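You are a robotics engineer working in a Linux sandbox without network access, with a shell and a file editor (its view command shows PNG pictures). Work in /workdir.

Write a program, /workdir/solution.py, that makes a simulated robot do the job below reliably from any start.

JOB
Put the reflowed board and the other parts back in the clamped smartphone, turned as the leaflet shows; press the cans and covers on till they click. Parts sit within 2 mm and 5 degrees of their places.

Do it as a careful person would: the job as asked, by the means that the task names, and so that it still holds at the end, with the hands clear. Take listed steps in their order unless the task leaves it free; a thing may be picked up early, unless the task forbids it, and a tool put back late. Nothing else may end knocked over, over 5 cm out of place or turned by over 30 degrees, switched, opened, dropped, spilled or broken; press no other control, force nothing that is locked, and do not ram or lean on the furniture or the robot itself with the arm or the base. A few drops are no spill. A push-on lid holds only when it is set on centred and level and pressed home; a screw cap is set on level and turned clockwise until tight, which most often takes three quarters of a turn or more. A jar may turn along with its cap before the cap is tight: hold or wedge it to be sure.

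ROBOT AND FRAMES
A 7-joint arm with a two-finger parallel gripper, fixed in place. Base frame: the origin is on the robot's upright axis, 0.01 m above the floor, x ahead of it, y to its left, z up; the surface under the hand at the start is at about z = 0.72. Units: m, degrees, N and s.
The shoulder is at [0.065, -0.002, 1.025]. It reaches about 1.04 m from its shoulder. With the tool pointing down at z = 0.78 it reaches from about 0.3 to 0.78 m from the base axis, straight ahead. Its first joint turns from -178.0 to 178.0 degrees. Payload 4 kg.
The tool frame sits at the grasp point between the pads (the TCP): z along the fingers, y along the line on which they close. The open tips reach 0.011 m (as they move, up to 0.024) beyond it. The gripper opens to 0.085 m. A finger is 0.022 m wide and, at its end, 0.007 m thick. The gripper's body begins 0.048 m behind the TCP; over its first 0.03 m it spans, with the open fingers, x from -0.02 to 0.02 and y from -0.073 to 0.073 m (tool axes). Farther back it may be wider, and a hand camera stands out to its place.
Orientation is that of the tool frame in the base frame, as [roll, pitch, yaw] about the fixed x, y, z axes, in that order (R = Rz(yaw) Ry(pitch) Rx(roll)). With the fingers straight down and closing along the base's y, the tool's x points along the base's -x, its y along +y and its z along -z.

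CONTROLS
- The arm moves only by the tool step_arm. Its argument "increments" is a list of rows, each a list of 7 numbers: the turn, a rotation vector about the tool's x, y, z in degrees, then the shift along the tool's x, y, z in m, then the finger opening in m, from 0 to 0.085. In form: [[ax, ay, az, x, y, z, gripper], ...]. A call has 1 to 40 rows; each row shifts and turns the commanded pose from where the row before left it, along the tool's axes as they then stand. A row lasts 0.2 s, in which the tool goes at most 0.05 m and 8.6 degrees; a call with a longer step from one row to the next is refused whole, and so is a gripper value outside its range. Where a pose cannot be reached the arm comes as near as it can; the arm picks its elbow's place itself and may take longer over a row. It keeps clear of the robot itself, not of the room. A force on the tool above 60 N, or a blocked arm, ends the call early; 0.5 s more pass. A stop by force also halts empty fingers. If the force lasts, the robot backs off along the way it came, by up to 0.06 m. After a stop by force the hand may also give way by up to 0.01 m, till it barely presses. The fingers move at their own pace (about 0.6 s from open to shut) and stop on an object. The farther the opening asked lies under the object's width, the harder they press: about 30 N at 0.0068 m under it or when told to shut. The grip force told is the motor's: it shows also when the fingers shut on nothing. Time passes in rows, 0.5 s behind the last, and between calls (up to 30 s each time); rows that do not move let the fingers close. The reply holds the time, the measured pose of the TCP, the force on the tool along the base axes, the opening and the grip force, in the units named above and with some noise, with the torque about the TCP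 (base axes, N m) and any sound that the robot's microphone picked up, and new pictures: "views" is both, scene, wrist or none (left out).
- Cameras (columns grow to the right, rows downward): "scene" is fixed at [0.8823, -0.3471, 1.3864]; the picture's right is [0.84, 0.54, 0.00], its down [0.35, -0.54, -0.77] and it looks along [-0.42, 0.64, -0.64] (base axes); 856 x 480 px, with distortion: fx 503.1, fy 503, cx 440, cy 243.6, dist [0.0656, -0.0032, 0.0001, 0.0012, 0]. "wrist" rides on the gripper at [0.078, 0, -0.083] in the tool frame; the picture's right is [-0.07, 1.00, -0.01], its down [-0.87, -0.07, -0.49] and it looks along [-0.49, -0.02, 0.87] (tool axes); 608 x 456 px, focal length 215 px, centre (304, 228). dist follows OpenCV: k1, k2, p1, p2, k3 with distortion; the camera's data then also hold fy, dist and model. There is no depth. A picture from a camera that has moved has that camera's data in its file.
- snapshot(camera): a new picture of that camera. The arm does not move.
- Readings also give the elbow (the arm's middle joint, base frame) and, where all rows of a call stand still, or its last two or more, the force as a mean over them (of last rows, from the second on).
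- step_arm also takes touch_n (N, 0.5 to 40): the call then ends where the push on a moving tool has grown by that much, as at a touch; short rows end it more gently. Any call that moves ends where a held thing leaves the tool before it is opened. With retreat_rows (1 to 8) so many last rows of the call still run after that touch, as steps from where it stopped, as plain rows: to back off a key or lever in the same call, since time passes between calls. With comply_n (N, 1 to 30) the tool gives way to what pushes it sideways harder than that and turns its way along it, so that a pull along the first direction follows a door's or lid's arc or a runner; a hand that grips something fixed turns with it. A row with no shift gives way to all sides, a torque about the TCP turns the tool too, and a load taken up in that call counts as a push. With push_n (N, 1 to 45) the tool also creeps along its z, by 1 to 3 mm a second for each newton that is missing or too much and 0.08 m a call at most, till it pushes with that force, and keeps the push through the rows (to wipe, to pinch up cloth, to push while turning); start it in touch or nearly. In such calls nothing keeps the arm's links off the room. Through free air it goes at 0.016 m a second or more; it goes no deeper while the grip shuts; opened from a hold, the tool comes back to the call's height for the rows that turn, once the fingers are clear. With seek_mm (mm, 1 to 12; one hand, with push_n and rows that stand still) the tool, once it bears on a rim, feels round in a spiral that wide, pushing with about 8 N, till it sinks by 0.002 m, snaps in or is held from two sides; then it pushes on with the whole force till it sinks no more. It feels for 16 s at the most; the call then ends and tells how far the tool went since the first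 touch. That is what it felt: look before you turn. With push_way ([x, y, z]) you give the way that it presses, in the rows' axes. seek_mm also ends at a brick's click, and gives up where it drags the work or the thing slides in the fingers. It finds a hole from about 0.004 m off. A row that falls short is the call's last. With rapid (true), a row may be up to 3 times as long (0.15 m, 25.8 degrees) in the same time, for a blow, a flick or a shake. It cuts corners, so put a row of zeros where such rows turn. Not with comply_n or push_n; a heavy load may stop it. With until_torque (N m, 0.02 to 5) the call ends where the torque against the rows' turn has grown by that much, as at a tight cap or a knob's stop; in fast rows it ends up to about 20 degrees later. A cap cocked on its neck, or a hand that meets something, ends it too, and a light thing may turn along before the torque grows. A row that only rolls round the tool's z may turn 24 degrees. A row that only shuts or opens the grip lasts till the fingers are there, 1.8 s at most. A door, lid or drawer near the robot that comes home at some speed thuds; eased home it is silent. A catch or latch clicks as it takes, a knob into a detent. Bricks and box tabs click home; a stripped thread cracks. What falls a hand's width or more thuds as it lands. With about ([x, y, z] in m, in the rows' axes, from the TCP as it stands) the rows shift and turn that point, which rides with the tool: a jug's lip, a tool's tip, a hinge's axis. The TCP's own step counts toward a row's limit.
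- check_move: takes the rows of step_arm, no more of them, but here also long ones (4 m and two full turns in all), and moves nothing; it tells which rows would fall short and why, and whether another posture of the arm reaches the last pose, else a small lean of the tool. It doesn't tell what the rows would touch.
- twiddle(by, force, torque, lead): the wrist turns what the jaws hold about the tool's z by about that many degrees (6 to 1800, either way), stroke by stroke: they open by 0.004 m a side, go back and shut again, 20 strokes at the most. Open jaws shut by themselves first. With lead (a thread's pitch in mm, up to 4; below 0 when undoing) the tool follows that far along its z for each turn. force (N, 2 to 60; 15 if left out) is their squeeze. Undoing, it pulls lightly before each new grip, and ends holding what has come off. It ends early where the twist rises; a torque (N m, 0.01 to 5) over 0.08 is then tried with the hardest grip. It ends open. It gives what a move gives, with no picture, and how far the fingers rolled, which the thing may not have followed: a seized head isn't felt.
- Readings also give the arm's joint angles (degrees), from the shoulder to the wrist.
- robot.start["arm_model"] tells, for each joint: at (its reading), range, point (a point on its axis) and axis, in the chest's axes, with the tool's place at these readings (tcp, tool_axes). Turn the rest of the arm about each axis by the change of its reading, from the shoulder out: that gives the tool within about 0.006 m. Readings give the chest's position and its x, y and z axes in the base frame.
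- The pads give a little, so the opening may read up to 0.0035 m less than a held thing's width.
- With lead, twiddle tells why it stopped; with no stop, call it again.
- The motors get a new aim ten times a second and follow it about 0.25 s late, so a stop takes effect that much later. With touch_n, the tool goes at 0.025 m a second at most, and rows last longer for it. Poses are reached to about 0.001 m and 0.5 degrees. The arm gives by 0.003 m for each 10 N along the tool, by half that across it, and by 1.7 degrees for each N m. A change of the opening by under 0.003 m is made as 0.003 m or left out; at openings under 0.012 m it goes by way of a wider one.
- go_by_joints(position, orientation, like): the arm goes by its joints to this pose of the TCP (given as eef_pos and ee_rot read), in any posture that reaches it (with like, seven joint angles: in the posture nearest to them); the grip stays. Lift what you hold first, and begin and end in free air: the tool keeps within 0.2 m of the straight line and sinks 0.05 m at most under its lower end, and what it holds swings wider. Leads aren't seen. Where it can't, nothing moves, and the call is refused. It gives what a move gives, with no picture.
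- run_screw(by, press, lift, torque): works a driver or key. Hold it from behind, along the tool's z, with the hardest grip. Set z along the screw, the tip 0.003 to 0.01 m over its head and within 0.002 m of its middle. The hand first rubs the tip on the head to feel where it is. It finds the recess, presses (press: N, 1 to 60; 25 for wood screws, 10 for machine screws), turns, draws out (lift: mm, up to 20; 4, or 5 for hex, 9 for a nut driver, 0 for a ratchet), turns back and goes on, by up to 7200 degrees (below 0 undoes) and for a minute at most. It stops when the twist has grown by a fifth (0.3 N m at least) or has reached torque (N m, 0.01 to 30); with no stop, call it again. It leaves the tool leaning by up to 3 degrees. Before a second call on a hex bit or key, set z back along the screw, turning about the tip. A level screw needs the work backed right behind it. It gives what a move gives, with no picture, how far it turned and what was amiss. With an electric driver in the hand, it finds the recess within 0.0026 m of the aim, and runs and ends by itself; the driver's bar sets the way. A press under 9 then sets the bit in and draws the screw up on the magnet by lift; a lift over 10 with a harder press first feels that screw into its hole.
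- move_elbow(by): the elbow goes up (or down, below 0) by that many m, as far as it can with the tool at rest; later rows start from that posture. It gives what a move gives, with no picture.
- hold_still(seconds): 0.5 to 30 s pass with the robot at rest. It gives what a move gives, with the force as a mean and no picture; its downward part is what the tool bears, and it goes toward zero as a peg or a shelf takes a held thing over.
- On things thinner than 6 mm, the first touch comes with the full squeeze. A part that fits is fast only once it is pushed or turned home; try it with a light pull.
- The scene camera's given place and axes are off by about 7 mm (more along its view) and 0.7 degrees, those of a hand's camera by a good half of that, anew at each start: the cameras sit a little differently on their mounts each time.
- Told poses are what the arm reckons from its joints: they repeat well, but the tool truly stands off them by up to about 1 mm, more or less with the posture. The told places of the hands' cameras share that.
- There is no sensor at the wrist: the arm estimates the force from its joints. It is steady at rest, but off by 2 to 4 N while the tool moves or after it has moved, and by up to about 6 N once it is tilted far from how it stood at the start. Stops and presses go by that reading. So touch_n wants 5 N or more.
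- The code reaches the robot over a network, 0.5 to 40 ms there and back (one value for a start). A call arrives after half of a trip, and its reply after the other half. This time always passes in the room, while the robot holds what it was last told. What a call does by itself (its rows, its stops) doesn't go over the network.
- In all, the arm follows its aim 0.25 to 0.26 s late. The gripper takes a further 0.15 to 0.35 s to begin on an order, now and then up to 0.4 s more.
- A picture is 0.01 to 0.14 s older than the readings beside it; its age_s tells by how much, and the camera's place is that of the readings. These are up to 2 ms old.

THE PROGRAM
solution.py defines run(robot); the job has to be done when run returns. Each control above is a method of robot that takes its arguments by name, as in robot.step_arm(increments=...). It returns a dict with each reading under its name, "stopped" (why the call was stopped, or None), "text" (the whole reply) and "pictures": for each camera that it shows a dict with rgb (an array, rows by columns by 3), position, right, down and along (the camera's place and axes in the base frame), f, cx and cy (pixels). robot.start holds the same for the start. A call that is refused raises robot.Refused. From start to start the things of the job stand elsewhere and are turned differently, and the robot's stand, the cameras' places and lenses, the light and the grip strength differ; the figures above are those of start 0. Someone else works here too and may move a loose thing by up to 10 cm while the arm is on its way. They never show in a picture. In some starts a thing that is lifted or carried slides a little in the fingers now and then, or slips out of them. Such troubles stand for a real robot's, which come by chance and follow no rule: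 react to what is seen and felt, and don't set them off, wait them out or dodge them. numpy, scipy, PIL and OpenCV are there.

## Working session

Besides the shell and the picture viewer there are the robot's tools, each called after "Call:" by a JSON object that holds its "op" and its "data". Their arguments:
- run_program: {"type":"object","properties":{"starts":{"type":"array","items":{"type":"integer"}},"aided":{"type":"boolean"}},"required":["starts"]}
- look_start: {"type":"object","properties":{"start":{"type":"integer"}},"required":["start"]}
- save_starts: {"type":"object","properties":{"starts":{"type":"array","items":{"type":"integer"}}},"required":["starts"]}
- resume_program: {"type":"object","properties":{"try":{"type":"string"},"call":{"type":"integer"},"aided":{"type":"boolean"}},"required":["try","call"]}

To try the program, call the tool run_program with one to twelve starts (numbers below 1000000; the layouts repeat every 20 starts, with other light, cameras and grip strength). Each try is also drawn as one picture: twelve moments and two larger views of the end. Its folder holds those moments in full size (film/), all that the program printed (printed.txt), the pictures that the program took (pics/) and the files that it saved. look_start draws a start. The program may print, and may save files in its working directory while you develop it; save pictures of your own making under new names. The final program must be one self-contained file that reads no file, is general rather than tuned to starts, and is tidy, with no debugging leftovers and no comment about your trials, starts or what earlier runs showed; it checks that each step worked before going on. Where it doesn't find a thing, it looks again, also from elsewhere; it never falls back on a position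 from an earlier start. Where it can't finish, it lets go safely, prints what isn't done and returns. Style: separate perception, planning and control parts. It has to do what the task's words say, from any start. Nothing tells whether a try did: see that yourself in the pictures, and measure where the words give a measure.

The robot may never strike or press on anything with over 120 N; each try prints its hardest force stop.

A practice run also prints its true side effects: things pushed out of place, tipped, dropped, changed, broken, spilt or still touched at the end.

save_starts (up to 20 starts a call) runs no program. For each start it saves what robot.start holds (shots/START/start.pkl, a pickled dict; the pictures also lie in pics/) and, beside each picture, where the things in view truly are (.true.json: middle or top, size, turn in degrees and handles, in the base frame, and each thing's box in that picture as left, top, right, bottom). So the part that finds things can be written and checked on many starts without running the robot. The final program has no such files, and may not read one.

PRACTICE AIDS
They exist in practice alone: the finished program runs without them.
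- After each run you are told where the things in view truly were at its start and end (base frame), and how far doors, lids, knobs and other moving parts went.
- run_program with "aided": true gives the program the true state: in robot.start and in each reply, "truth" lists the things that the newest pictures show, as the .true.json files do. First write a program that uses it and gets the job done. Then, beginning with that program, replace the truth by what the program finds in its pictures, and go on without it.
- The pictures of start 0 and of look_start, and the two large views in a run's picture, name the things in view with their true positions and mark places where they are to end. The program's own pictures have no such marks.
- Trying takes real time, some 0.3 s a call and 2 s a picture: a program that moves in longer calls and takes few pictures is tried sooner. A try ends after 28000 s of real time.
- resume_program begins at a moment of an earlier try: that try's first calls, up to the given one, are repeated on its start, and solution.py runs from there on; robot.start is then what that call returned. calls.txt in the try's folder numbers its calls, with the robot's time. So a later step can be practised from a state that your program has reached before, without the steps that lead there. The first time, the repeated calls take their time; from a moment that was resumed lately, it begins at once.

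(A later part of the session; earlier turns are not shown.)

```bash
cd /workdir && cat src/20_view.py src/22_search.py src/25_edges.py
```

```text
# =============================================================================================
# Perception: pictures
# =============================================================================================

def white_balance(picture):
    """Gains that bring the palest large surface, the bench, to a standard grey."""
    colours = picture["rgb"][::4, ::4].reshape(-1, 3).astype(np.float32)
    paleness = colours.min(1)
    return 180 / np.maximum(np.median(colours[paleness >= np.percentile(paleness, 75)], axis=0), 10)


def tones(colours):
    """Log brightness, and hue and saturation as one complex number."""
    red, green, blue = np.moveaxis(np.log(np.maximum(colours, 0) + 20), -1, 0)
    return (red + green + blue) / 3, (red - green) / 2 ** 0.5 + 1j * (red + green - 2 * blue) / 6 ** 0.5


def likeness(seen, paint):
    """How well tones suit a paint, from 0 to 1."""
    brightness, colour = tones(COLOURS[paint].astype(np.float32))
    miss = (seen[1] - colour) * np.exp(-1j * np.angle(colour))
    return np.exp(-0.5 * (((seen[0] - brightness) / 0.45) ** 2 + (miss.real / (0.15 + 0.3 * abs(colour))) ** 2
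                          + (miss.imag / (0.15 + 0.1 * abs(colour))) ** 2))


class View:
    """A picture with the place of its camera; mount is the camera's true pose in its told one."""

    def __init__(self, picture, mount=np.eye(4), blockers=(), gain=1.0):
        axes = np.array([picture["right"], picture["down"], picture["along"]]).T
        self.told = pose(1000 * np.array(picture["position"]), Rotation.from_matrix(axes).as_matrix())
        self.pose = self.told @ mount
        self.focal = np.array([picture["f"], picture.get("fy", picture["f"])])
        self.middle = np.array([picture["cx"], picture["cy"]]) - 0.5
        self.image = (gain * picture["rgb"]).astype(np.float32)
        if "dist" in picture:
            matrix = np.vstack([np.column_stack([np.diag(self.focal), self.middle]), Z])
            self.image = cv2.undistort(self.image, matrix, np.array(picture["dist"]))
        self.blockers = list(blockers)

    @property
    def eye(self):
        return self.pose[:3, 3]

    def project(self, points, camera=None):
        local = apply(inv(self.pose if camera is None else camera), points)
        return self.middle + self.focal * local[..., :2] / np.maximum(local[..., 2:], 1.0)

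    def rays(self, pixels):
        return unit(np.insert((pixels - self.middle) / self.focal, 2, 1.0, -1)) @ self.pose[:3, :3].T

    def shows(self, pixels, margin=4):
        return np.all((pixels > margin) & (pixels < np.array(self.image.shape[1::-1]) - margin), axis=-1)

    def sample(self, pixels):
        """Colours at a two-dimensional array of pixel places."""
        return cv2.remap(self.image, pixels.astype(np.float32), None, cv2.INTER_CUBIC, borderMode=cv2.BORDER_REPLICATE)

    def clear(self):
        """For every fourth row and column, whether the blockers leave it free."""
        grid = 4.0 * np.dstack(np.meshgrid(*map(range, self.image[::4, ::4].shape[1::-1])))
        depths = [body.cast(self.eye, self.rays(grid.reshape(-1, 2)))[0].reshape(grid.shape[:2]) for body in self.blockers]
        return np.isinf([np.full(grid.shape[:2], np.inf), *depths]).all(0).astype(np.uint8)


# =============================================================================================
# Perception: searching a picture for a thing
# =============================================================================================

def from_above(bodies, points):
    """Height and paint of what lies uppermost at each point."""
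    origin = np.append(points[:, :2].mean(0), 1e6)
    rays = unit(points - origin)
    depth, paint, _ = cast(bodies, origin, rays)
    return origin[2] + depth * rays[:, 2], paint


def scattered(points, count):
    """Numbers of that many points which lie far apart."""
    chosen, distance = [], np.linalg.norm(points - points.mean(0), axis=1) + 1e3
    for _ in range(min(count, len(points))):
        chosen.append(distance.argmax())
        distance = np.minimum(distance, np.linalg.norm(points - points[chosen[-1]], axis=1))
    return chosen


class Pattern:
    """How a thing looks from above: some points in each of its paints, and some on its edges."""

    def __init__(self, prisms, symmetry):
        body = [Body(prisms, np.eye(4))]
        self.radius = max(np.linalg.norm(prism.outline, axis=1).max() for prism in prisms)
        self.step = float(np.clip(self.radius / 18, 0.6, 2.0))
        turns = int(np.ceil(2 * np.pi * self.radius / (2.5 * self.step) / symmetry))
        self.yaws = np.arange(turns) * 360 / symmetry / turns

        side = np.arange(-self.radius, self.radius, self.step / 3)
        grid = np.dstack(np.meshgrid(side, side, 0)).reshape(-1, 3)
        heights, paints = from_above(body, grid)
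        self.level = np.median(heights[paints != UNKNOWN])
        self.patches = {}
        for paint in set(paints) - {UNKNOWN}:
            depth = cv2.distanceTransform((paints == paint).reshape(len(side), -1).astype(np.uint8), cv2.DIST_L2, 3).ravel()
            if depth.max() > 3.5 and paint != PAINT["lens"]:
                inner = grid[depth > min(0.45 * depth.max(), 6)]
                self.patches[paint] = inner[scattered(inner, 16)]

        points, tangents = map(np.vstack, zip(*[prism.rim(self.step) for prism in prisms]))
        points, normals = points * (1, 1, 0), np.cross(tangents, Z)
        paints = [from_above(body, points + way * normals)[1] for way in (-1.4 * self.step, -0.05, 0.05, 1.4 * self.step)]
        clean = np.flatnonzero((paints[0] == paints[1]) & (paints[1] != paints[2]) & (paints[2] == paints[3]))
        clean = clean[scattered(points[clean], 40)]
        self.points, self.facings = points[clean], np.degrees(np.arctan2(normals[clean, 1], normals[clean, 0]))


class Chart:
    """A view redrawn from straight above, true to scale at one height."""

    def __init__(self, view, centre, radius, step):
        self.side = step * np.arange(-int(radius / step), int(radius / step) + 1)
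        pixels = view.project(centre + np.dstack(np.meshgrid(self.side, self.side, 0))).astype(np.float32)
        self.seen = cv2.erode(cv2.remap(view.clear, pixels / 4, None, cv2.INTER_NEAREST), np.ones((3, 3)))
        blur = max(0.1, 0.4 * step * view.focal[0] / max(view.eye[2] - centre[2], 50))
        image = cv2.remap(cv2.GaussianBlur(view.image, (0, 0), blur), pixels, None, cv2.INTER_LINEAR)
        self.tones = tones(image)
        gx, gy = (cv2.Sobel(np.sqrt(np.maximum(image, 0) + 10), -1, *order, scale=1 / 8) for order in ((1, 0), (0, 1)))
        straight, slanted = (gx * gx - gy * gy).sum(2), (2 * gx * gy).sum(2)
        self.edges = []
        for angle in np.arange(8) * np.pi / 4:
            strength = np.sqrt(np.maximum(straight * float(np.cos(angle)) + slanted * float(np.sin(angle))
                                          - 0.5 * np.hypot(straight, slanted), 0))
            self.edges.append(cv2.dilate(self.seen * strength / (strength + 0.4), np.ones((3, 3))))


@dataclass
class Sighting:
    score: float
    pose: np.ndarray
    view: View


def sight(view, pattern, centre, radius, scales, count=3, taken=()):
    """The likeliest poses of an upright thing whose foot is near the centre, and at its height.

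    Places inside the taken outlines are left out.
    """
    top = np.add(centre, Z * pattern.level * np.mean(scales))
    border = int(pattern.radius * max(scales) / pattern.step) + 2
    chart = Chart(view, top, radius + (border + 1) * pattern.step, pattern.step)
    paints = {paint: chart.seen * likeness(chart.tones, paint) for paint in pattern.patches}
    side = chart.side[border:-border]

    def mean_at(maps, points):
        total = np.zeros((len(side),) * 2, np.float32)
        for values, (column, row, _) in zip(maps, border + np.rint(points / pattern.step).astype(int)):
            total += values[row:row + len(side), column:column + len(side)]
        return total / len(points)

    best, yaws = np.zeros((2, len(side), len(side)), np.float32)
    for yaw, scale in itertools.product(pattern.yaws, scales):
        R = scale * rot(-Z * yaw)
        score = mean_at([chart.edges[i] for i in np.rint((pattern.facings + yaw) / 22.5).astype(int) % 8], pattern.points @ R)
        colour = np.prod([mean_at(itertools.repeat(paints[paint]), points @ R) for paint, points in pattern.patches.items()], 0)
        score *= colour ** (1 / len(paints))
        yaws[score > best] = yaw
        best = np.maximum(best, score)

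    sightings, smooth = [], cv2.GaussianBlur(best, (0, 0), 0.8)
    for outline in taken:
        cv2.fillConvexPoly(smooth, np.rint((outline - centre[:2] - side[0]) / pattern.step).astype(np.int32), 0)
    for _ in range(count):
        column, row = cv2.minMaxLoc(smooth)[3]
        T = pose(np.add(centre, (side[column], side[row], 0)), rot(Z * yaws[row, column]))
        sightings.append(Sighting(float(best[row, column] * (smooth[row, column] > 0)), T, view))
        cv2.circle(smooth, (column, row), border // 2, 0, -1)
    return sightings


# =============================================================================================
# Perception: fitting a body's edges to pictures
# =============================================================================================

class Edges:
    """The edges of a body that stand clear in a view, and the picture's contrast across them."""

    STEP = 0.5

    def __init__(self, view, body, others, reach):
        self.view = view
        size = np.ptp(body.prisms[0].outline, axis=0).max()
        points, tangents = map(np.vstack, zip(*[
            prism.rim(np.clip(np.ptp(prism.outline, axis=0).max() / 25, 0.7 if size < 30 else 1.0, 3)) for prism in body.prisms]))
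        places = body.to_base(points)
        pixels = view.project(places)
        along = unit(view.project(body.to_base(points + 0.1 * tangents)) - pixels)
        across = along @ [[0, 1], [-1, 0]]

        probes = pixels[:, None] + across[:, None] * np.array([-1.4, -0.1, 0.1, 1.4])[:, None]
        depth, paint, owner = (a.reshape(-1, 4) for a in
                               cast([body, *others, *view.blockers], view.eye, view.rays(probes.reshape(-1, 2))))
        own = (owner[:, 1:3] == 0) & (paint[:, 1:3] != UNKNOWN)
        steady = (paint[:, [0, 3]] == paint[:, 1:3]) | (paint[:, 1:3] == UNKNOWN)
        keep = (view.shows(pixels) & own.any(1) & steady.all(1) & (paint[:, 1] != paint[:, 2]) & (paint != HIDDEN).all(1)
                & (depth[:, 1:3].min(1) > np.linalg.norm(places - view.eye, axis=1) - 0.6))
        self.points, self.pixels, self.across = points[keep], pixels[keep], across[keep]
        self.offsets = np.arange(-reach, reach + 0.01, self.STEP)
        self.contrast = self._contrast(along[keep], paint[keep, 1:3]) if keep.any() else np.zeros((0, len(self.offsets)))

    def _contrast(self, along, paints):
        """For each edge point and offset, how well the change of colour suits its paints, from 0 to 1."""
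        offsets = self.offsets[0] + self.STEP * np.arange(-3, len(self.offsets) + 3)
        line = self.pixels[:, None] + self.across[:, None] * offsets[:, None]
        colours = np.mean([self.view.sample(line + aside * along[:, None]) for aside in (-0.7, 0, 0.7)], axis=0)
        before, after = (np.where((paints[:, i] == UNKNOWN)[:, None, None], seen, COLOURS[paints[:, i]][:, None])
                         for i, seen in enumerate((colours[:, :-6], colours[:, 6:])))
        change = np.maximum(((colours[:, 4:-2] - colours[:, 2:-4]) * unit(after - before)).sum(2), 0)
        return change / (change + 20)

    def score(self, shifts):
        """Total contrast for each row of shifts across the edges."""
        columns = np.clip(np.rint((shifts - self.offsets[0]) / self.STEP).astype(int), 0, len(self.offsets) - 1)
        return (self.contrast[np.arange(len(self.points)), columns] * (abs(shifts) < self.offsets[-1])).sum(-1)

    def peaks(self, width):
        """Offset and strength of the best contrast near each edge point."""
        left, middle, right = self.contrast[:, :-2], self.contrast[:, 1:-1], self.contrast[:, 2:]
        place = self.offsets[1:-1] + self.STEP * np.clip((left - right) / (2 * (left - 2 * middle + right) - 1e-9), -1, 1)
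        strength = middle * ((middle >= left) & (middle > right))
        best = (np.arange(len(place)), np.argmax(strength * np.exp(-0.5 * (place / width) ** 2), axis=1))
        return place[best], strength[best]


@dataclass
class Fit:
    body: Body
    support: float          # share of the expected edges that the pictures show
    count: int              # number of expected edge points


def align(views, body, spread, others=(), search=True, rounds=3):
    """Fit a body to views of it; spread gives the expected errors of its position and turn in its own axes."""
    spread = np.array(spread, float)

    def model(values):
        return body.moved(body.pose @ pose(values[:3] * spread[:3], rot(values[3:] * spread[3:])))

    def observe(values, reach):
        """The edges, and how far each moves across itself with each value."""
        edges = [Edges(view, model(values), others, reach) for view in views]
        nudged = [model(values + step) for step in 1e-3 * np.eye(6)]
        return edges, [1e3 * np.column_stack([((e.view.project(b.to_base(e.points)) - e.pixels) * e.across).sum(1)
                                              for b in nudged]) for e in edges]

    values = np.zeros(6)
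    if search:
        size = np.ptp(body.prisms[0].outline, axis=0).max()
        error = spread[:3].max() + size / 2 * np.radians(spread[3:].max())
        reach = np.ceil(min(25, 2 + 2.5 * error * views[0].focal[0] / norm(views[0].eye - body.pose[:3, 3])))
        edges, slopes = observe(values, reach)
        noise, best = np.random.default_rng(0), values[None]
        for width, count in ((1.0, 900), (0.4, 400), (0.2, 300), (0.1, 200)):
            trials = np.vstack([best, best[np.arange(count) % len(best)] + width * noise.normal(size=(count, 6))])
            scores = sum(e.score(trials @ slope.T) for e, slope in zip(edges, slopes))
            best = trials[np.argsort(-scores * np.exp(-0.01 * (trials ** 2).sum(1)), kind="stable")[:10]]
        values = best[0]

    for width in np.geomspace(1.5, 0.8, rounds):
        edges, slopes = observe(values, 3)
        slope = np.vstack(slopes)
        offset, strength = map(np.concatenate, zip(*[e.peaks(width) for e in edges]))
        step = np.zeros(6)
        for tolerance in width * np.array([1, 0.7, 0.5, 0.4, 0.4]):
            weight = 10 * strength ** 2 / (1 + ((offset - slope @ step) / tolerance) ** 2) ** 1.5
            step = np.linalg.solve(slope.T * weight @ slope + np.eye(6), slope.T @ (weight * offset) - values)
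        values = values + step
    found = (abs(offset - slope @ step) < 0.7) & (strength > 0.2)
    return Fit(model(values), found.sum() / max(len(found), 10), len(found))


def calibrate(views, bodies):
    """The body and the camera's mount that agree best with separate fits of one body to each view."""
    marks = np.array(list(itertools.product((-25, 25), (-55, 0, 55), [0])))
    seen = [view.project(body.to_base(marks)) for view, body in zip(views, bodies)]

    def model(values):
        return (Body(bodies[0].prisms, bodies[-1].pose @ pose(values[:3], rot(values[3:6])), 1 + 0.06 * values[6]),
                pose(4 * values[7:10], rot(0.4 * values[10:])))

    def errors(values):
        body, mount = model(values)
        misses = [view.project(body.to_base(marks), view.told @ mount) - pixels for view, pixels in zip(views, seen)]
        return np.r_[np.ravel(misses) / 0.5, values[6:], body.pose[:2, 2] / 0.003]

    return model(least_squares(errors, np.zeros(13), loss="soft_l1").x)
```

```bash
cd /workdir && cat src/28_identify.py src/40_arm.py src/50_survey.py
```

```text
def resemblance(view, body, others=()):
    """How well the colours in a view suit the body's paints, from 0 to 1."""
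    corners = view.project(body.to_base(np.vstack([prism.rim(3)[0] for prism in body.prisms])))
    pixels = np.dstack(np.meshgrid(*np.linspace(corners.min(0), corners.max(0), 60).T))
    _, paints, owner = cast([body, *others, *view.blockers], view.eye, view.rays(pixels.reshape(-1, 2)))
    paints = np.where(owner == 0, paints, UNKNOWN).reshape(60, 60) * view.shows(pixels)
    seen, scores, weights = tones(view.sample(pixels)), [0.01], [0.01]
    for paint in set(paints.ravel()) - {UNKNOWN, PAINT["lens"]}:
        inner = cv2.erode((paints == paint).astype(np.uint8), np.ones((3, 3))) > 0
        if inner.any():
            scores.append(likeness(seen, paint)[inner].mean() + 0.01)
            weights.append(inner.sum() ** 0.5)
    return float(np.exp(np.average(np.log(scores), weights=weights)))


def footprint(body, size, margin):
    return body.to_base(np.insert(box((0, 0), np.add(size[:2], 2 * margin), (0, 0), "unknown").outline, 2, 0, 1))[:, :2]


def best_fit(part, sightings, scale, least=0.7):
    """The body that suits one of the sightings best in its edges and colours, or None if none suits."""
    spread = (2, 2, 3, 3, 3, 2) if part.kind == "back" else (1, 1, 0.7, 1, 1, 4)
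    best, merit = None, 0.0
    for sighting in sorted(sightings, key=lambda s: -s.score)[:8]:
        if sighting.score > 0.1:
            fit = align([sighting.view], Body(part.prisms, sighting.pose, scale), spread)
            colour = resemblance(sighting.view, fit.body)
            quality = fit.support * fit.count / (fit.count + 10) * (colour * sighting.score) ** 0.3
            if fit.support > least and fit.count > 15 and colour > 0.3 and quality > merit:
                best, merit = fit.body, quality
                best.info = (sighting.score, fit.support, fit.count, colour)  #DBG
    return best


def identify(views, parts, phone, levels, refuted):
    """The bodies of those parts that the views show; levels are the heights that they may stand on.

    Larger parts come first, so that their details are not taken for smaller ones.
    """
    found = {}
    for part in sorted(parts, key=lambda part: -part.size[0] * part.size[1]):
        taken = [footprint(body, other.size, 3) for other, body in found.items()] + refuted.get(part, [])
        sightings = []
        for view, level in itertools.product(views, [BENCH] if part.kind == "back" else levels):
            height = phone.to_base((0, 0, level - part.hollow * (level == STAND)))[2]
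            centre = np.append(apply(view.pose, 80 * Z)[:2], height)
            hidden = [footprint(phone, (66, 176), 0)] if level < 0 else []
            sightings += sight(view, part.pattern, centre, 140, [phone.scale], 3, taken + hidden)
        body = best_fit(part, sightings, phone.scale)
        if body:
            found[part] = body
    return found


# =============================================================================================
# Control: the arm
# =============================================================================================

class Trouble(Exception):
    """A step did not work out."""


class Kinematics:
    """The arm's joints, for the posture with the elbow straight up."""

    def __init__(self, start):
        model = start["arm_model"]
        chest = pose(1000 * np.array(start["chest position"]), np.array(start["chest axes"]).T)
        self.zero = np.array(model["at"])
        self.low, self.high = np.array(model["range"]).T
        self.points = apply(chest, 1000 * np.array(model["point"]))
        self.axes = unit(np.array(model["axis"]) @ chest[:3, :3].T)
        tool_axes = Rotation.from_matrix(np.array(model["tool_axes"]).T).as_matrix()
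        self.tool = chest @ pose(1000 * np.array(model["tcp"]), tool_axes)
        self.shoulder = np.append(self.points[0, :2], self.points[1, 2])
        self.upper_arm = norm(self.points[3] - self.points[1])
        self.forearm = norm(self.points[5] - self.points[3])
        self.hand = norm(self.tool[:3, 3] - self.points[5])

    def forward(self, joints):
        """The tool's pose and its Jacobian."""
        T, points, axes = np.eye(4), [], []
        for point, axis, angle in zip(self.points, self.axes, joints - self.zero):
            points.append(apply(T, point))
            axes.append(T[:3, :3] @ axis)
            R = rot(axis * angle)
            T = T @ pose(point - R @ point, R)
        T = T @ self.tool
        return T, np.vstack([np.radians(np.cross(axes, T[:3, 3] - np.array(points))).T, np.array(axes).T])

    def outward(self, position):
        return bearing(position[:2] - self.shoulder[:2])

    def slack(self, T):
        """How much farther the wrist could still go from the shoulder."""
        return self.upper_arm + self.forearm - norm(apply(T, -self.hand * Z) - self.shoulder)

    def solve(self, T):
        """Joint angles for a tool pose, or None if it is out of reach. The elbow tips aside only if it has to."""
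        if self.slack(T) < 3:
            return None
        wrist = apply(T, -self.hand * Z) - self.shoulder
        a, b, c = self.upper_arm, self.forearm, norm(wrist)
        bend = np.degrees(np.arccos(np.clip((c * c - a * a - b * b) / (2 * a * b), -1, 1)))
        lift = np.degrees(np.arccos(wrist[2] / c) - np.arccos(np.clip((a * a + c * c - b * b) / (2 * a * c), -1, 1)))
        out = bearing(wrist)
        local = rot(-Y * (lift + bend)) @ rot(-Z * out) @ T[:3, 2]
        joints = np.array([out, lift, 0, bend, -bearing(local), np.degrees(np.arccos(np.clip(local[2], -1, 1))),
                           wrap(bearing(T[:3, 1]) + 90 - out)])
        free = [0, 1, 3, 4, 5, 6]
        for joints[2] in (0, 25, -25, 45, -45):
            for _ in range(20):
                reached, jacobian = self.forward(joints)
                error = np.append(T[:3, 3] - reached[:3, 3], rotvec(T @ inv(reached)))
                if norm(error) < 0.01:
                    break
                step = np.linalg.lstsq(jacobian[:, free], error, rcond=None)[0]
                joints[free] = wrap(joints[free] + step * min(1.0, 20 / np.abs(step).max()))
            if norm(error) < 0.01 and np.all((joints > self.low + 4) & (joints < self.high - 4)):
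                return joints
        return None

    def leaned(self, T, pivot=None, slack=10.0):
        """The pose, leaned outward about a point as far as it takes to reach it."""
        pivot = pose(T[:3, 3] if pivot is None else pivot)
        axis = rot(Z * self.outward(T[:3, 3])) @ -Y
        for angle in range(40):
            leaned = pivot @ turn(*(angle * axis)) @ inv(pivot) @ T
            if self.slack(leaned) > slack:
                break
        return leaned


class Arm:
    """Moves the tool and keeps track of the pose that it is commanded to."""

    def __init__(self, robot):
        self.robot = robot
        self.kinematics = Kinematics(robot.start)
        self.clicks = 0
        self.lost_at = None   # where a thing last left the fingers
        self._read(robot.start)
        self.opening = min(85.0, self.gap)
        self.aim = self.tool

    def _read(self, reply):
        self.reply = reply
        self.tool = pose(1000 * np.array(reply["eef_pos"]),
                         Rotation.from_euler("xyz", reply["ee_rot"], degrees=True).as_matrix())
        self.joints = np.array(reply["joint angles"])
        self.force = np.array(reply["force"])
        self.gap = 1000 * reply["finger_gap"]
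        self.squeeze = reply["grasp_force"]
        self.stopped = reply["stopped"]
        self.clicks += any(line.startswith("heard") and ("snap" in line or "click" in line) for line in reply["text"].splitlines())
        hook(self)  #DBG

    def _call(self, control, **arguments):
        """One call of the robot. Only a stop because a thing has left the fingers is no trouble."""
        try:
            self._read(control(**arguments))
        except self.robot.Refused as refusal:
            self.aim = self.tool
            raise Trouble(f"the robot refused a move ({refusal})") from refusal
        if self.stopped:
            self.aim = self.tool
            if "left the tool" not in self.reply["text"]:
                raise Trouble(f"the arm was stopped ({self.stopped})")
            self.lost_at = self.tool[:3, 3]

    def _follow(self, waypoints, **options):
        """One call through the waypoints, in the robot's own resolution so that the aim stays known."""
        rows = []
        for waypoint in waypoints:
            step = inv(self.aim) @ waypoint
            angles, offset = np.round(rotvec(step), 2), np.round(step[:3, 3], 1)
            self.aim = self.aim @ pose(offset, rot(angles))
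            rows.append([float(v) for v in (*angles, *(offset / 1000), round(self.opening, 1) / 1000)])
        self._call(self.robot.step_arm, increments=rows, **options)

    def line(self, target, pace=20.0):
        """Move straight; pace is the length of a row."""
        for _ in range(3):
            step = inv(self.aim) @ target
            count = int(np.clip(np.ceil(max(norm(step[:3, 3]) / pace, norm(rotvec(step)) / 5) - 0.1), 1, 40))
            self._follow([between(self.aim, target, (i + 1) / count) for i in range(count)])
            if not self.stopped:
                return

    def swing(self, target, splits=2):
        """Move by the joints through free air, in legs short enough for the tool to keep its height."""
        joints = self.kinematics.solve(target)
        if joints is None:
            raise Trouble("a pose is out of reach")
        middle = self.kinematics.forward((self.joints + joints) / 2)[0]
        sag = (self.tool[2, 3] + target[2, 3]) / 2 - middle[2, 3]
        if splits and 4 < sag < 60 and self.kinematics.solve(shift(z=sag) @ middle) is not None:
            self.swing(shift(z=sag) @ middle, splits - 1)
            return self.swing(target, splits - 1)
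        for _ in range(3):
            self._call(self.robot.go_by_joints, position=(target[:3, 3] / 1000).tolist(), like=joints.tolist(),
                       orientation=Rotation.from_matrix(target[:3, :3]).as_euler("xyz", degrees=True).tolist())
            if not self.stopped and norm(target[:3, 3] - self.tool[:3, 3]) < 2:
                self.aim = target
                return
        self.aim = self.tool
        raise Trouble("the arm did not get to a pose")

    def grip(self, opening):
        self.opening = float(np.clip(opening, 0, 85))
        self.line(self.aim)

    def rest(self):
        """Stay where the tool is, without pressing on anything."""
        self.line(pose(self.tool[:3, 3], self.aim[:3, :3]))

    def lag(self, way):
        """How far the tool is held back from its aim."""
        return float((self.aim[:3, 3] - self.tool[:3, 3]) @ way)

    def creep(self, target, pace=1.5):
        """Go to the target in short steps; stop early, and return True, if the tool touches something."""
        origin, way = self.aim, target[:3, 3] - self.aim[:3, 3]
        count = max(1, round(norm(way) / pace))
        for i in range(count):
            self.line(between(origin, target, (i + 1) / count))
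            if self.lag(unit(way)) > 1.1:
                return True
        return False

    def photograph(self, camera):
        """Wait until the arm is at rest and take a picture."""
        self._follow([self.aim], views=camera)
        return self.reply["pictures"][camera]


# =============================================================================================
# Planning: where to look
# =============================================================================================

WORK_AREA = (450.0, 0.0, 760.0), 650.0   # middle and half width of where the arm could reach a phone


class Lookout:
    """Takes the hand's camera round to find the phone and the parts."""

    def __init__(self, arm):
        self.arm = arm
        self.mount, self.gain = np.eye(4), None
        self.phone = None

    def look(self):
        picture = self.arm.photograph("wrist")
        if self.gain is None:
            self.gain = white_balance(picture)
        keep(self)  #DBG
        return View(picture, self.mount, [fingers(self.arm.tool, self.arm.gap)], self.gain)

    def look_down(self, point, height, swivel=0.0, ahead=35.0):
        """Look from above with the fingertips that high over a point, and the point that far toward the camera."""
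        kinematics = self.arm.kinematics
        T = hand_down(point + Z * (height + tip_length(0)), kinematics.outward(point) + swivel) @ shift(x=-ahead)
        self.arm.swing(kinematics.leaned(T, point))
        return self.look()

    def spot_phone(self, pattern):
        """Roughly where the phone is: by the fixed camera, or else by the hand's from several places."""
        picture = self.arm.robot.start["pictures"]["scene"]
        for azimuth in (0, 35, -35, 70, -70, None):
            found = sight(View(picture, gain=white_balance(picture)), pattern, *WORK_AREA, (0.95, 1.05), 1)[0]
            if found.score > 0.17:
                return found.pose
            if azimuth is not None:
                self.look_down(rot(Z * azimuth) @ (550, 0, WORK_AREA[0][2]), 200)
                picture = self.arm.reply["pictures"]["wrist"]
        raise Trouble("the phone is nowhere to be seen")

    def measure_phone(self):
        """Find the phone's pose and size, and with them how the camera truly sits on the hand."""
        pattern = Pattern(chassis() + clamps(), 1)
        phone, views, bodies = Body(chassis(), self.spot_phone(pattern)), [], []
        for height, swivel, ahead in ((140, 0, 35), (90, 70, 75), (30, 140, 20), (20, 80, 0), (25, 0, 60), (20, -80, 80),
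                                      (25, -140, 30), (100, -90, -10)):
            view = self.look_down(phone.pose[:3, 3], height, swivel, ahead)
            fits = []
            for scale in (phone.scale,) if len(views) > 2 else phone.scale * np.arange(0.88, 1.13, 0.04):
                T = sight(view, pattern, phone.pose[:3, 3], 45, [scale], 1)[0].pose
                fits.append(align([view], Body(phone.prisms, T, scale), (1.5, 1.5, 3, 0.5, 0.5, 1.5)))
            fit = align([view], max(fits, key=lambda fit: fit.support).body, (2, 2, 4, 1, 1, 1), search=False)
            log('phone view', swivel, fit.support, fit.count, fit.body.scale)  #DBG
            if fit.support > 0.5:
                views.append(view)
                bodies.append(fit.body)
                phone, self.mount = calibrate(views, bodies)
        if len(views) < 5:
            raise Trouble("the phone could not be measured")

        spot = phone.to_base((8.5, 34, -POCKET_DEPTH))
        T = hand_down(spot + Z * tip_length(14), yaw_of(phone.pose) + 90)
        self.arm.grip(14)
        self.arm.swing(shift(z=40) @ T)
        self.arm.line(shift(z=15) @ T)
        if not self.arm.creep(shift(z=-15) @ T):
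            raise Trouble("the phone could not be felt")
        error = Z * (self.arm.tool[2, 3] - T[2, 3])
        log('touch', error[2], self.arm.force, self.arm.gap)  #DBG
        self.arm.line(shift(z=40) @ T)
        self.mount = pose(error @ views[0].told[:3, :3]) @ self.mount
        self.phone = phone.moved(pose(error) @ phone.pose)
        log('phone', self.phone.pose, self.phone.scale, 'mount', self.mount, 'gain', self.gain)  #DBG
```

```bash
cd /workdir && cat exp.sh dev/dbg.py dev/lib.py dev/sub.py dev/exp12.py tmp/id2.py tmp/w.py dev/man.py dev/man2.py
```

```text
#!/bin/bash
cd /workdir; cat src/0*.py dev/dbg.py src/[1-9]*.py "$@" > solution.py; python -m py_compile solution.py
import pickle, time
np.set_printoptions(suppress=True, precision=2, linewidth=220)
TRUTH = {}
CALLS = [-1]
NP = [0]
_calls = open('calls_log.txt', 'a'); _log = open('log.txt', 'a')
def d6(T): return np.r_[T[:3,3],rotvec(T)].round(2)
def fmt(a):
    if isinstance(a,np.ndarray): return '['+' '.join(f'{v:.2f}'.rstrip('0').rstrip('.') for v in (d6(a) if a.shape==(4,4) else a.ravel()))+']'
    return f'{a:.3g}' if isinstance(a,(float,np.floating)) and abs(a)<1 else f'{a:.3f}'.rstrip('0') if isinstance(a,(float,np.floating)) else str(a)
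def log(*a): print(f'{CALLS[0]}/{NP[0]}',*map(fmt,a),file=_log,flush=True)
def hook(arm):
    o = arm.reply; CALLS[0] += 1
    for t in o.get('truth') or []: TRUTH[t['name']] = t
    known = ('time', 'eef_pos', 'ee_rot', 'force', 'wrist_torque', 'finger_gap', 'grasp_force', 'joint', 'elbow', 'chest', 'mean force', 'stops so far')
    extra = [l for l in o['text'].split('\n') if not l.startswith(known)]
    print(CALLS[0], o['time'], fmt(arm.tool[:3, 3]), 'err', fmt(arm.tool[:3, 3] - getattr(arm, 'aim', arm.tool)[:3, 3]), o['ee_rot'], 'F', o['force'], 'gap', round(arm.gap, 1), o['grasp_force'], ' | '.join(extra), file=_calls, flush=True)
    if any(extra): log('  !',*extra)
def keep(lookout):
    NP[0]+=1; o=dict(lookout.arm.reply); p=dict(o['pictures']['wrist']); p['rgb']=cv2.imencode('.png',p['rgb'])[1]; o['pictures']={'wrist':p}
    o.update(mount=lookout.mount,gain=lookout.gain,phone=lookout.phone and (lookout.phone.pose,lookout.phone.scale))
    pickle.dump(o,open(f'{NP[0]:03d}.pkl','wb'))


import glob, pickle, sys, time, os
_src=[f for f in sorted(glob.glob('/workdir/src/*.py'))]
for _f in _src: exec(compile(open(_f).read(),_f,'exec'))
np.set_printoptions(suppress=True, precision=2, linewidth=200)
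def mont(ims, cols, scale=1.0):
    if scale!=1: ims=[cv2.resize(i,None,fx=scale,fy=scale,interpolation=cv2.INTER_AREA if scale<1 else cv2.INTER_CUBIC) for i in ims]
    h=max(i.shape[0] for i in ims); w=max(i.shape[1] for i in ims)
    out=np.zeros(((len(ims)+cols-1)//cols*h,cols*w,3),np.uint8)
    for k,i in enumerate(ims):
        if i.ndim==2: i=cv2.cvtColor(i,cv2.COLOR_GRAY2BGR)
        out[(k//cols)*h:(k//cols)*h+i.shape[0],(k%cols)*w:(k%cols)*w+i.shape[1]]=i
    return out
def u8(im,g=0.7): return np.ascontiguousarray((255*(np.clip(im,0,255)/255.)**g).astype(np.uint8)[...,::-1])
def ld(f): return pickle.load(open(f,'rb'))
def toolof(o): return pose(1000*np.array(o['eef_pos']),Rotation.from_euler('xyz',o['ee_rot'],degrees=True).as_matrix())
def truths(d):
    T={}
    for f in sorted(glob.glob(d+'/*.pkl')):
        for t in ld(f).get('truth',[]): T[t['name']]=t
    return T
M11=pose((-1.27,-3.54,-4.27),rot((0.01,0.04,-0.26)))
M1=pose((3.41,1.8,-0.62),rot((-0.02,0.08,-0.22)))
BYNAME={p.name:p for p in PARTS}
def overlay(v,body,others=(),size=300,pad=6,g=0.7):
    e=Edges(v,body,others,3); P=v.project(body.to_base(np.vstack([q.rim(2)[0] for q in body.prisms])))
    P=np.clip(P,0,v.image.shape[1::-1]); c=(P.min(0)+P.max(0))/2; k=size/(np.ptp(P,axis=0).max()+2*pad)
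    im=cv2.warpAffine(u8(v.image,g),np.array([[k,0,size/2-k*c[0]],[0,k,size/2-k*c[1]]]),(size,size),flags=cv2.INTER_CUBIC)
    if len(e.points):
        off,st=e.peaks(.8)
        for p,o,s in zip(e.pixels,off,st):
            cv2.circle(im,tuple(np.rint(((p-c)*k+size/2)*16).astype(int)),14,(0,255,0) if abs(o)<.7 and s>.2 else (0,0,255),-1,cv2.LINE_AA,4)
    return im
def scat(x,y,title,w=400,h=300):
    im=np.full((h,w,3),255,np.uint8); x=np.array(x,float); y=np.array(y,float)
    lo=np.array([x.min(),y.min()]); hi=np.array([x.max(),y.max()]); m=(hi-lo)*.06+1e-6; lo-=m; hi+=m
    f=lambda a,b:(int((a-lo[0])/(hi[0]-lo[0])*w),int(h-(b-lo[1])/(hi[1]-lo[1])*h))
    for k in (0,1):
        st=[s for s in (.01,.02,.05,.1,.2,.5,1,2,5,10,20,50,100,200,500) if (hi[k]-lo[k])/s<11][0]
        for t in np.arange(np.ceil(lo[k]/st),hi[k]/st)*st:
            p,q=(f(t,lo[1]),f(t,hi[1])) if k==0 else (f(lo[0],t),f(hi[0],t))
            cv2.line(im,p,q,(150,)*3 if abs(t)<1e-9 else (225,)*3); cv2.putText(im,f'{t:.3g}',(p[0]+1,p[1]-2),0,.33,(0,0,0))
    for a,b in zip(x,y): cv2.circle(im,f(a,b),2,(200,0,0),-1)
    cv2.putText(im,title,(40,12),0,.42,(0,0,200)); cv2.rectangle(im,(0,0),(w-1,h-1),(0,0,0)); return im
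import json
def shot_truth(s):
    t=json.load(open(glob.glob(f'shots/{s}/pics/*scene.true.json')[0])); return [v for v in t.values() if isinstance(v,list)][0]
def log(*a): pass
def vw(f):
    o=ld(f); p=o['pictures']['wrist']; p['rgb']=cv2.imdecode(p['rgb'],1)
    v=View(p,o['mount'],[fingers(toolof(o),o['finger_gap']*1000)],o['gain']); v.o=o; return v
def sub(f,*pairs):
    s=open(f).read()
    for a,b in pairs:
        assert a in s,(f,a); s=s.replace(a,b)
    open(f,'w').write(s)
def cut(f,a,b,new):
    s=open(f).read(); i=s.index(a); j=s.index(b,i+1) if b else len(s); open(f,'w').write(s[:i]+new+s[j:])
def run(robot):
    a=Arm(robot); L=Lookout(a); L.measure_phone(); a.grip(85)
    for x,y in ((-150,50),(-280,50),(-280,-110),(-150,-110),(180,-110),(180,50),(340,30),(340,-130)):
        L.look_down(apply(L.phone.pose,(x,y,0)),70,0,25)
exec(open('/workdir/dev/lib.py').read())
for run in sys.argv[1:]:
    views=[vw(f) for f in sorted(glob.glob(f'runs/{run}/[0-9]*.pkl'))[8:16]]; PT,S=views[0].o['phone']; TR={t['name']:t for v in views for t in v.o.get('truth',[])}
    t0=time.time(); F=identify(views,PARTS,Body(chassis(),PT,S),[STAND],{}); out=[]
    for p in PARTS:
        if p not in F: out.append(p.name+' MISSING'); continue
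        b=F[p]; ok=p.name in TR and norm(b.pose[:2,3]-1000*np.array(TR[p.name]['centre'][:2]))<2.5 and abs(wrap(yaw_of(b.pose)-TR[p.name]['yaw'],360/p.symmetry))<8
        if not ok or b.info[1]<.85 or b.info[3]<.55: out.append(f"{p.name[:8]} {np.array(b.info)}"+('' if ok else ' WRONG' if p.name in TR else f' ?{b.pose[:2,3].round()}'))
    print(run,round(time.time()-t0),'; '.join(out).replace('  ',' '))
exec(open('/workdir/dev/lib.py').read())
ims=[u8(vw(glob.glob(f'runs/{sys.argv[2]}/{int(n):03d}.pkl')[0]).image,.9)[:340] for n in sys.argv[3:]]
cv2.imwrite(f'tmp/{sys.argv[1]}.png',mont(ims,min(2,len(ims))))
S=1.058
M11=pose((-1.27,-3.54,-4.27),rot((0.01,0.04,-0.26)))
PH=Body(chassis(),pose((481.32,253.35,751.1),rot(Z*-50.64)),S)
BYNAME={p.name:p for p in PARTS}
NP=[0]
def look(a,name):
    pic=a.photograph(); NP[0]+=1; pickle.dump(dict(a.reply),open(f'{NP[0]:03d}_{name.replace(" ","_")}.pkl','wb'))
    return View(pic,M11,[fingers(a.tool,a.gap)])
def d6(T): return np.r_[T[:3,3],rotvec(T)].round(2)
def settle(a,T,tol=.15,tolz=.25,n=6):
    for i in range(n):
        a.line(shift(z=1)@T,pace=8); a.line(T)
        e=a.tool[:3,3]-T[:3,3]
        if norm(e[:2])<tol and abs(e[2])<tolz: break
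    print('  settle',i,d6(inv(T)@a.tool))
def grip_pose(p,q,depth):
    w=S*p.size[1-q%2]
    return hand_down((S*p.handle[0],S*p.handle[1],S*p.size[2]-depth+tip_length(w)),90*q),w
def seat_of(p,ph=None): return (ph or PH).pose@shift(*(S*np.array(p.seat)))
def pick(a,p,q,depth,under=3):
    t=TRUTH[p.name]; T=pose((*(1000*np.array(t['centre'][:2])),1000*t['foot_top_z'][0]),rot(Z*t['yaw']))
    G,w=grip_pose(p,q,depth); K=a.kinematics
    T=min((T@turn(z=360*k/p.symmetry) for k in range(p.symmetry)),key=lambda T:abs(wrap(bearing((T@G)[:3,0])-K.outward(T[:3,3]))))
    a.swing(shift(z=50)@T@G@shift(x=-55)); a.opening=w+8; a.line(shift(z=20)@T@G@shift(x=-55)); v1=look(a,p.name+' a')
    f=align([v1],Body(p.prisms,T,S),[1,1,.3,0,0,3])
    a.line(shift(z=12)@f.body.pose@G); v2=look(a,p.name+' b')
    f=align([v1,v2],f.body,[.5,.5,.7,.3,.3,1]); T=f.body.pose; print(p.name,'at',d6(T),f.support,f.count)
    T=pose(T[:3,3],rot(Z*yaw_of(T)))
    a.grip(w+4); settle(a,T@G,.3,.15)
    a.grip(w-under); print('  gripped',w,a.gap,a.squeeze,a.force,d6(inv(T@G)@a.tool)); H=inv(a.tool)@T
    a.line(shift(z=6)@a.aim,pace=3); v=look(a,p.name+' held')
    f=align([v],Body(p.prisms,a.tool@H,S),[.5,.5,.2,.5,1,1]); print('  held',d6(H@G),d6(inv(a.tool)@f.body.pose@G),f.support,f.count,a.gap)
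    a.line(shift(z=45)@a.aim)
    return inv(v.blockers[0].pose)@f.body.pose,G,w
def hover(a,p,H,G,done,h=5):
    a.swing(shift(z=35)@seat_of(p)@G); a.line(shift(z=h)@seat_of(p)@G,pace=10); v=look(a,p.name+' hover')
    others=[Body(d.prisms,seat_of(d),S) for d in done]
    f=align([v],Body(p.prisms,a.tool@H,S),[.5,.5,.1,.3,.5,1],[PH]+others); H=inv(a.tool)@f.body.pose
    g=align([v],PH,[.3,.3,0.05,0,0,.1],[f.body]+others,search=False)
    print('  hover',d6(H@G),round(f.support,2),f.count,'phone',d6(inv(PH.pose)@g.body.pose),round(g.support,2),g.count,a.gap)
    return H,g.body
def extra(a):
    known = ('time', 'eef_pos', 'ee_rot', 'force', 'wrist_torque', 'finger_gap', 'grasp_force', 'joint', 'elbow', 'chest', 'mean force', 'stops so far')
    return [l for l in a.reply['text'].split('\n') if not l.startswith(known)]
def steps(a,seat,H,vec,n,stop=99):
    for i in range(n):
        a.line(shift(*(seat[:3,:3]@vec))@a.aim,free=False)
        lag=(a.aim[:3,3]-a.tool[:3,3])@unit(seat[:3,:3]@vec)
        print('    aim',(inv(seat)@a.aim@H)[:3,3].round(2),'is',d6(inv(seat)@a.tool@H),'F',(a.force@seat[:3,:3]).round(1),round(a.gap,1),*extra(a))
        if lag>stop: break
def locate(a,p,q,T=None):
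    if T is None:
        t=TRUTH[p.name]; T=pose((*(1000*np.array(t['centre'][:2])),1000*t['foot_top_z'][0]),rot(Z*t['yaw']))
    G,w=grip_pose(p,q,1); K=a.kinematics
    T=min((T@turn(z=360*k/p.symmetry) for k in range(p.symmetry)),key=lambda T:abs(wrap(bearing((T@G)[:3,0])-K.outward(T[:3,3]))))
    a.swing(shift(z=50)@T@G@shift(x=-55)); a.opening=w+8; a.line(shift(z=20)@T@G@shift(x=-55)); v1=look(a,p.name+' a')
    f=align([v1],Body(p.prisms,T,S),[1,1,.3,0,0,3])
    a.line(shift(z=12)@f.body.pose@G); v2=look(a,p.name+' b')
    f=align([v1,v2],f.body,[.5,.5,.7,.3,.3,1]); T=f.body.pose; print(p.name,'at',d6(T),f.support,f.count)
    T=pose((*T[:2,3],733.05 if p.kind=='can' else 732.25 if p.kind=='cover' else 734.35),rot(Z*yaw_of(T)))
    return align([v2],Body(p.prisms,T,S),[.5,.5,0,0,0,1]).body.pose
def start(robot):
    a=Arm(robot); K=a.kinematics
    P=(tpos('port board')+tpos('card tray'))/2; az=K.outward(P)
    a.swing(hand_down([*P[:2],920],az+100)); a.swing(hand_down([*P[:2],900],az)); look(a,'over')
    return a
def probe(a,F,T,gap,over=2.5,up=2.5):
    a.line(shift(z=up)@T); a.line(shift(z=-over)@T,pace=2,free=False)
    L=inv(F)@a.tool@shift(z=tip_length(gap)); r=(L[:3,3].round(2),(a.force@F[:3,:3]).round(1),round(a.gap,1))
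    a.line(shift(z=up)@T,free=False); return r
PH=PH.moved(shift(z=.2)@PH.pose)
def settle(a,T,tol=.17,tolz=.6,n=40):
    a.line(T,pace=6)
    for i in range(n):
        e=(inv(T)@a.tool)[:3,3]; miss=(abs(e)-(tol,tol,tolz)).max()
        if miss<0: break
        a.follow([shift(z=1.05 if miss<.13 else 5)@T,T])
    a.line(pose(a.tool[:3,3],T[:3,:3]))
    print('  settle',i,d6(inv(T)@a.tool))
def pick(a,p,q,depth,under=2.5):
    T=locate(a,p,q); G,w=grip_pose(p,q,depth)
    a.grip(w+4); settle(a,T@G,.45,.2); H=inv(a.tool)@T; T0=a.tool
    a.grip(w-under); print('  gripped',round(a.gap-w,2),a.squeeze,a.force,d6(inv(T0)@a.tool),*extra(a)); H[1,3]=inv(G)[1,3]
    a.line(shift(z=6)@a.aim,pace=3); v=look(a,p.name+' held')
    f=align([v],Body(p.prisms,a.tool@H,S),[.4,.4,.1,.5,.5,.5]); print('  held',d6(H@G),d6(inv(a.tool)@f.body.pose@G),round(f.support,2),f.count,round(a.gap-w,2),a.squeeze)
    a.line(shift(z=45)@a.aim)
    return inv(v.blockers[0].pose)@f.body.pose,G,w
def inspect(a,p,seat,ph,done,tag):
    a.line(a.aim@shift(x=-60)); v=look(a,p.name+' '+tag)
    others=[Body(d.prisms,seat_of(d),S) for d in done]
    f=align([v],Body(p.prisms,seat,S),[.7,.7,.1,.3,.3,2],[ph]+others)
    g=align([v],PH,[.3,.3,0.05,0,0,.1],[f.body]+others,search=False)
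    print('  '+tag,d6(inv(seat_of(p,g.body))@f.body.pose),round(f.support,2),f.count)
def rub(a,seat,Hp,r=2):
    C=a.aim; a.follow([shift(*(r*min(1,(i+1)/12,(39-i)/6)*np.array([np.cos(i*.7),np.sin(i*.7)])))@C for i in range(40)],free=False)
    print('    rubbed',d6(inv(seat)@a.tool@Hp),a.force,*extra(a))
def floor_under(T,w,bodies):
    """lowest tool z for tool pose T"""
    xs=np.arange(-11.5,11.6,1); ys=np.arange(-.5,8.5,.5); lift=np.interp(ys,(-.5,2,6,8),(2.5,0,0,2))
    P=np.array([(x,s*(w/2+y),0) for x in xs for s in (-1,1) for y in ys]); L=np.tile(lift,2*len(xs))
    P=apply(T,P); o=T[:3,3]+1e5*Z; d=cast(bodies,o,unit(P-o))[0]
    return np.max(o[2]-d-L)+tip_length(w)
def pick2(a,p,G,w,under=2.5):
    q=int(round(bearing(G[:3,0])/90)); T=locate(a,p,q)
    a.grip(w+4); settle(a,T@G,.5,.3); H=inv(a.tool)@T; T0=a.tool
    a.grip(w-under); print('  gripped',round(a.gap-w,2),a.squeeze,a.force,d6(inv(T0)@a.tool),*extra(a)); H[1,3]=inv(G)[1,3]
    a.line(shift(z=6)@a.aim,pace=3); v=look(a,p.name+' held')
    f=align([v],Body(p.prisms,a.tool@H,S),[.4,.4,.1,.5,.5,.5]); print('  held',d6(inv(a.tool)@f.body.pose@G),round(f.support,2),f.count,round(a.gap-w,2),a.squeeze)
    a.line(shift(z=32)@a.aim)
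    return inv(v.blockers[0].pose)@f.body.pose
def press(a,p,seat,q,most=46,at=(0,0)):
    Hp=inv(hand_down((*at,S*(6.5 if p.kind=='back' else p.height)+tip_length(0)),90*q)); a.grip(0)
    a.line(shift(z=8)@seat@inv(Hp)); a.line(shift(z=2)@seat@inv(Hp),pace=3,free=False); log=[]
    for i in range(12):
        a.line(shift(z=-3)@a.aim,free=False); log.append(f'{(inv(seat)@a.tool@Hp)[:3,3].round(1)}{a.force[2]}{"".join(extra(a))[:30]}')
        if a.force[2]>most or 'heard' in a.reply['text'] or a.stopped: break
    print('  press',*log); a.line(shift(z=15)@seat@inv(Hp),pace=6); a.grip(20); a.swing(shift(z=15)@seat@inv(Hp))
def place(a,name,q,depth,side,off,done,most=0):
    p=BYNAME[name]; G,w=grip_pose(p,q,depth); G=shift(*side)@G
    H=pick2(a,p,G,w)
    a.swing(shift(z=16)@seat_of(p)@G)
    if a.stopped or a.squeeze<5:
        print('  LOST',CALLS[0],a.tool[:3,3]); a.grip(50); a.swing(shift(z=30)@hand_down(a.tool[:3,3],bearing(a.tool[:3,0]))); look(a,name+' lost'); return
    a.line(shift(z=8)@seat_of(p)@G,pace=10); v=look(a,p.name+' hover')
    others=[Body(d.prisms,seat_of(d),S) for d in done]
    f=align([v],Body(p.prisms,a.tool@H,S),[.5,.5,.1,.3,.5,1],[PH]+others); H=inv(a.tool)@f.body.pose
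    g=align([v],PH,[.3,.3,0.05,0,0,.1],[f.body]+others,search=False); ph=g.body; seat=seat_of(p,ph)
    print('  hover',d6(H@G),round(f.support,2),f.count,'phone',d6(inv(PH.pose)@g.body.pose),round(g.support,2))
    T=seat@G; T=shift(*((seat@shift(*off))[:3,3]-(T@H)[:3,3]))@T
    h=max(floor_under(T,w,[ph]+others)-T[2,3],{'pocket':2.1,'can':1.2,'cover':0}[p.kind])+.4
    settle(a,shift(z=h)@T,.3,.35,8); print('  release',round(h,2),d6(inv(seat)@a.tool@H),a.force)
    a.grip(w+2.5); a.line(shift(z=12)@a.aim,pace=4); print('  open',round(a.gap-w,1),*extra(a))
    inspect(a,p,seat,ph,done,'after')
    if most: press(a,p,seat,q,most); inspect(a,p,seat,ph,done,'pressed')
    a.line(shift(z=20)@a.aim); done.append(p); print('  call',CALLS[0])
def inspect(a,p,seat,ph,done,tag):
    v0=look(a,p.name+' '+tag); a.line(a.aim@shift(x=-70)); v=look(a,p.name+' '+tag)
    others=[Body(d.prisms,seat_of(d),S) for d in done]
    f=align([v],Body(p.prisms,seat,S),[1,1,.1,.3,.3,2],[ph]+others)
    f=align([v0,v],f.body,[.5,.5,1.5,4,4,1],[ph]+others)
    print('  '+tag,d6(inv(seat)@f.body.pose),round(f.support,2),f.count)

def settle(a,T,tol=.17,tolz=.6,n=40):
    a.line(T,pace=6); a.line(pose(a.tool[:3,3],T[:3,:3])); print('  settle',d6(inv(T)@a.tool))
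```

```bash
cd /workdir && ls runs | tail -30; ls runs/022_start20; du -sh runs tmp shots; df -h . | tail -1
```

```text
002_start1
003_start1
004_start1
005_start1
006_start1
007_start11
008_start11
009_start11
010_start11
011_start11
012_start11
013_start11
014_start11
015_start11
016_start11
017_start11
018_start11
019_start11
020_start11
021_start11
021_start25
022_start20
022_start22
022_start23
022_start30
022_start33
022_start36
001.pkl
002.pkl
003.pkl
004.pkl
005.pkl
006.pkl
007.pkl
008.pkl
009.pkl
010.pkl
011.pkl
012.pkl
013.pkl
014.pkl
015.pkl
016.pkl
calls.txt
calls_log.txt
film
film.png
log.txt
pics
printed.txt
solution.py
790M	runs
49M	tmp
59M	shots
/dev/vda        252G  2.3G   79G   3% /
```

```bash
cd /workdir && export OMP_NUM_THREADS=1 && python tmp/w.py r22a 022_start20 9 10 11 12 13 14 && cat runs/022_start20/log.txt | tail -5 && tail -3 runs/022_start20/calls_log.txt
```

```text
12/6 phone view -80 0.889 749 1.073
14/7 phone view -140 0.863 664 1.074
16/8 phone view -90 0.999 685 1.074
32/8 touch -2.356 [-1.1 1.2 1.5] 13.5
33/8 phone [537.97 360.27 751.54 -0.04 -0.05 -38.77] 1.074 mount [2.43 0.55 3.29 -0.03 0.05 -0.14] gain [1.11 1.03 1.04]
48 88.2 [788.2 163 842.9] err [0.24 -0.16 -0.17] [179.8, -5.9, 12.7] F [-0.3, -0.5, -1.2] gap 85.2 0.1 
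49 90.6 [696.6 44.1 846.5] err [-91.36 -119.06 3.43] [-179.9, 0.0, 4.1] F [-1.7, 0.6, -1.0] gap 85.2 0.0 
50 91.3 [696.7 44.4 846.2] err [-0.01 0.13 -0.05] [-179.9, 0.1, 4.1] F [-1.3, 0.9, -1.1] gap 85.2 0.1 
```

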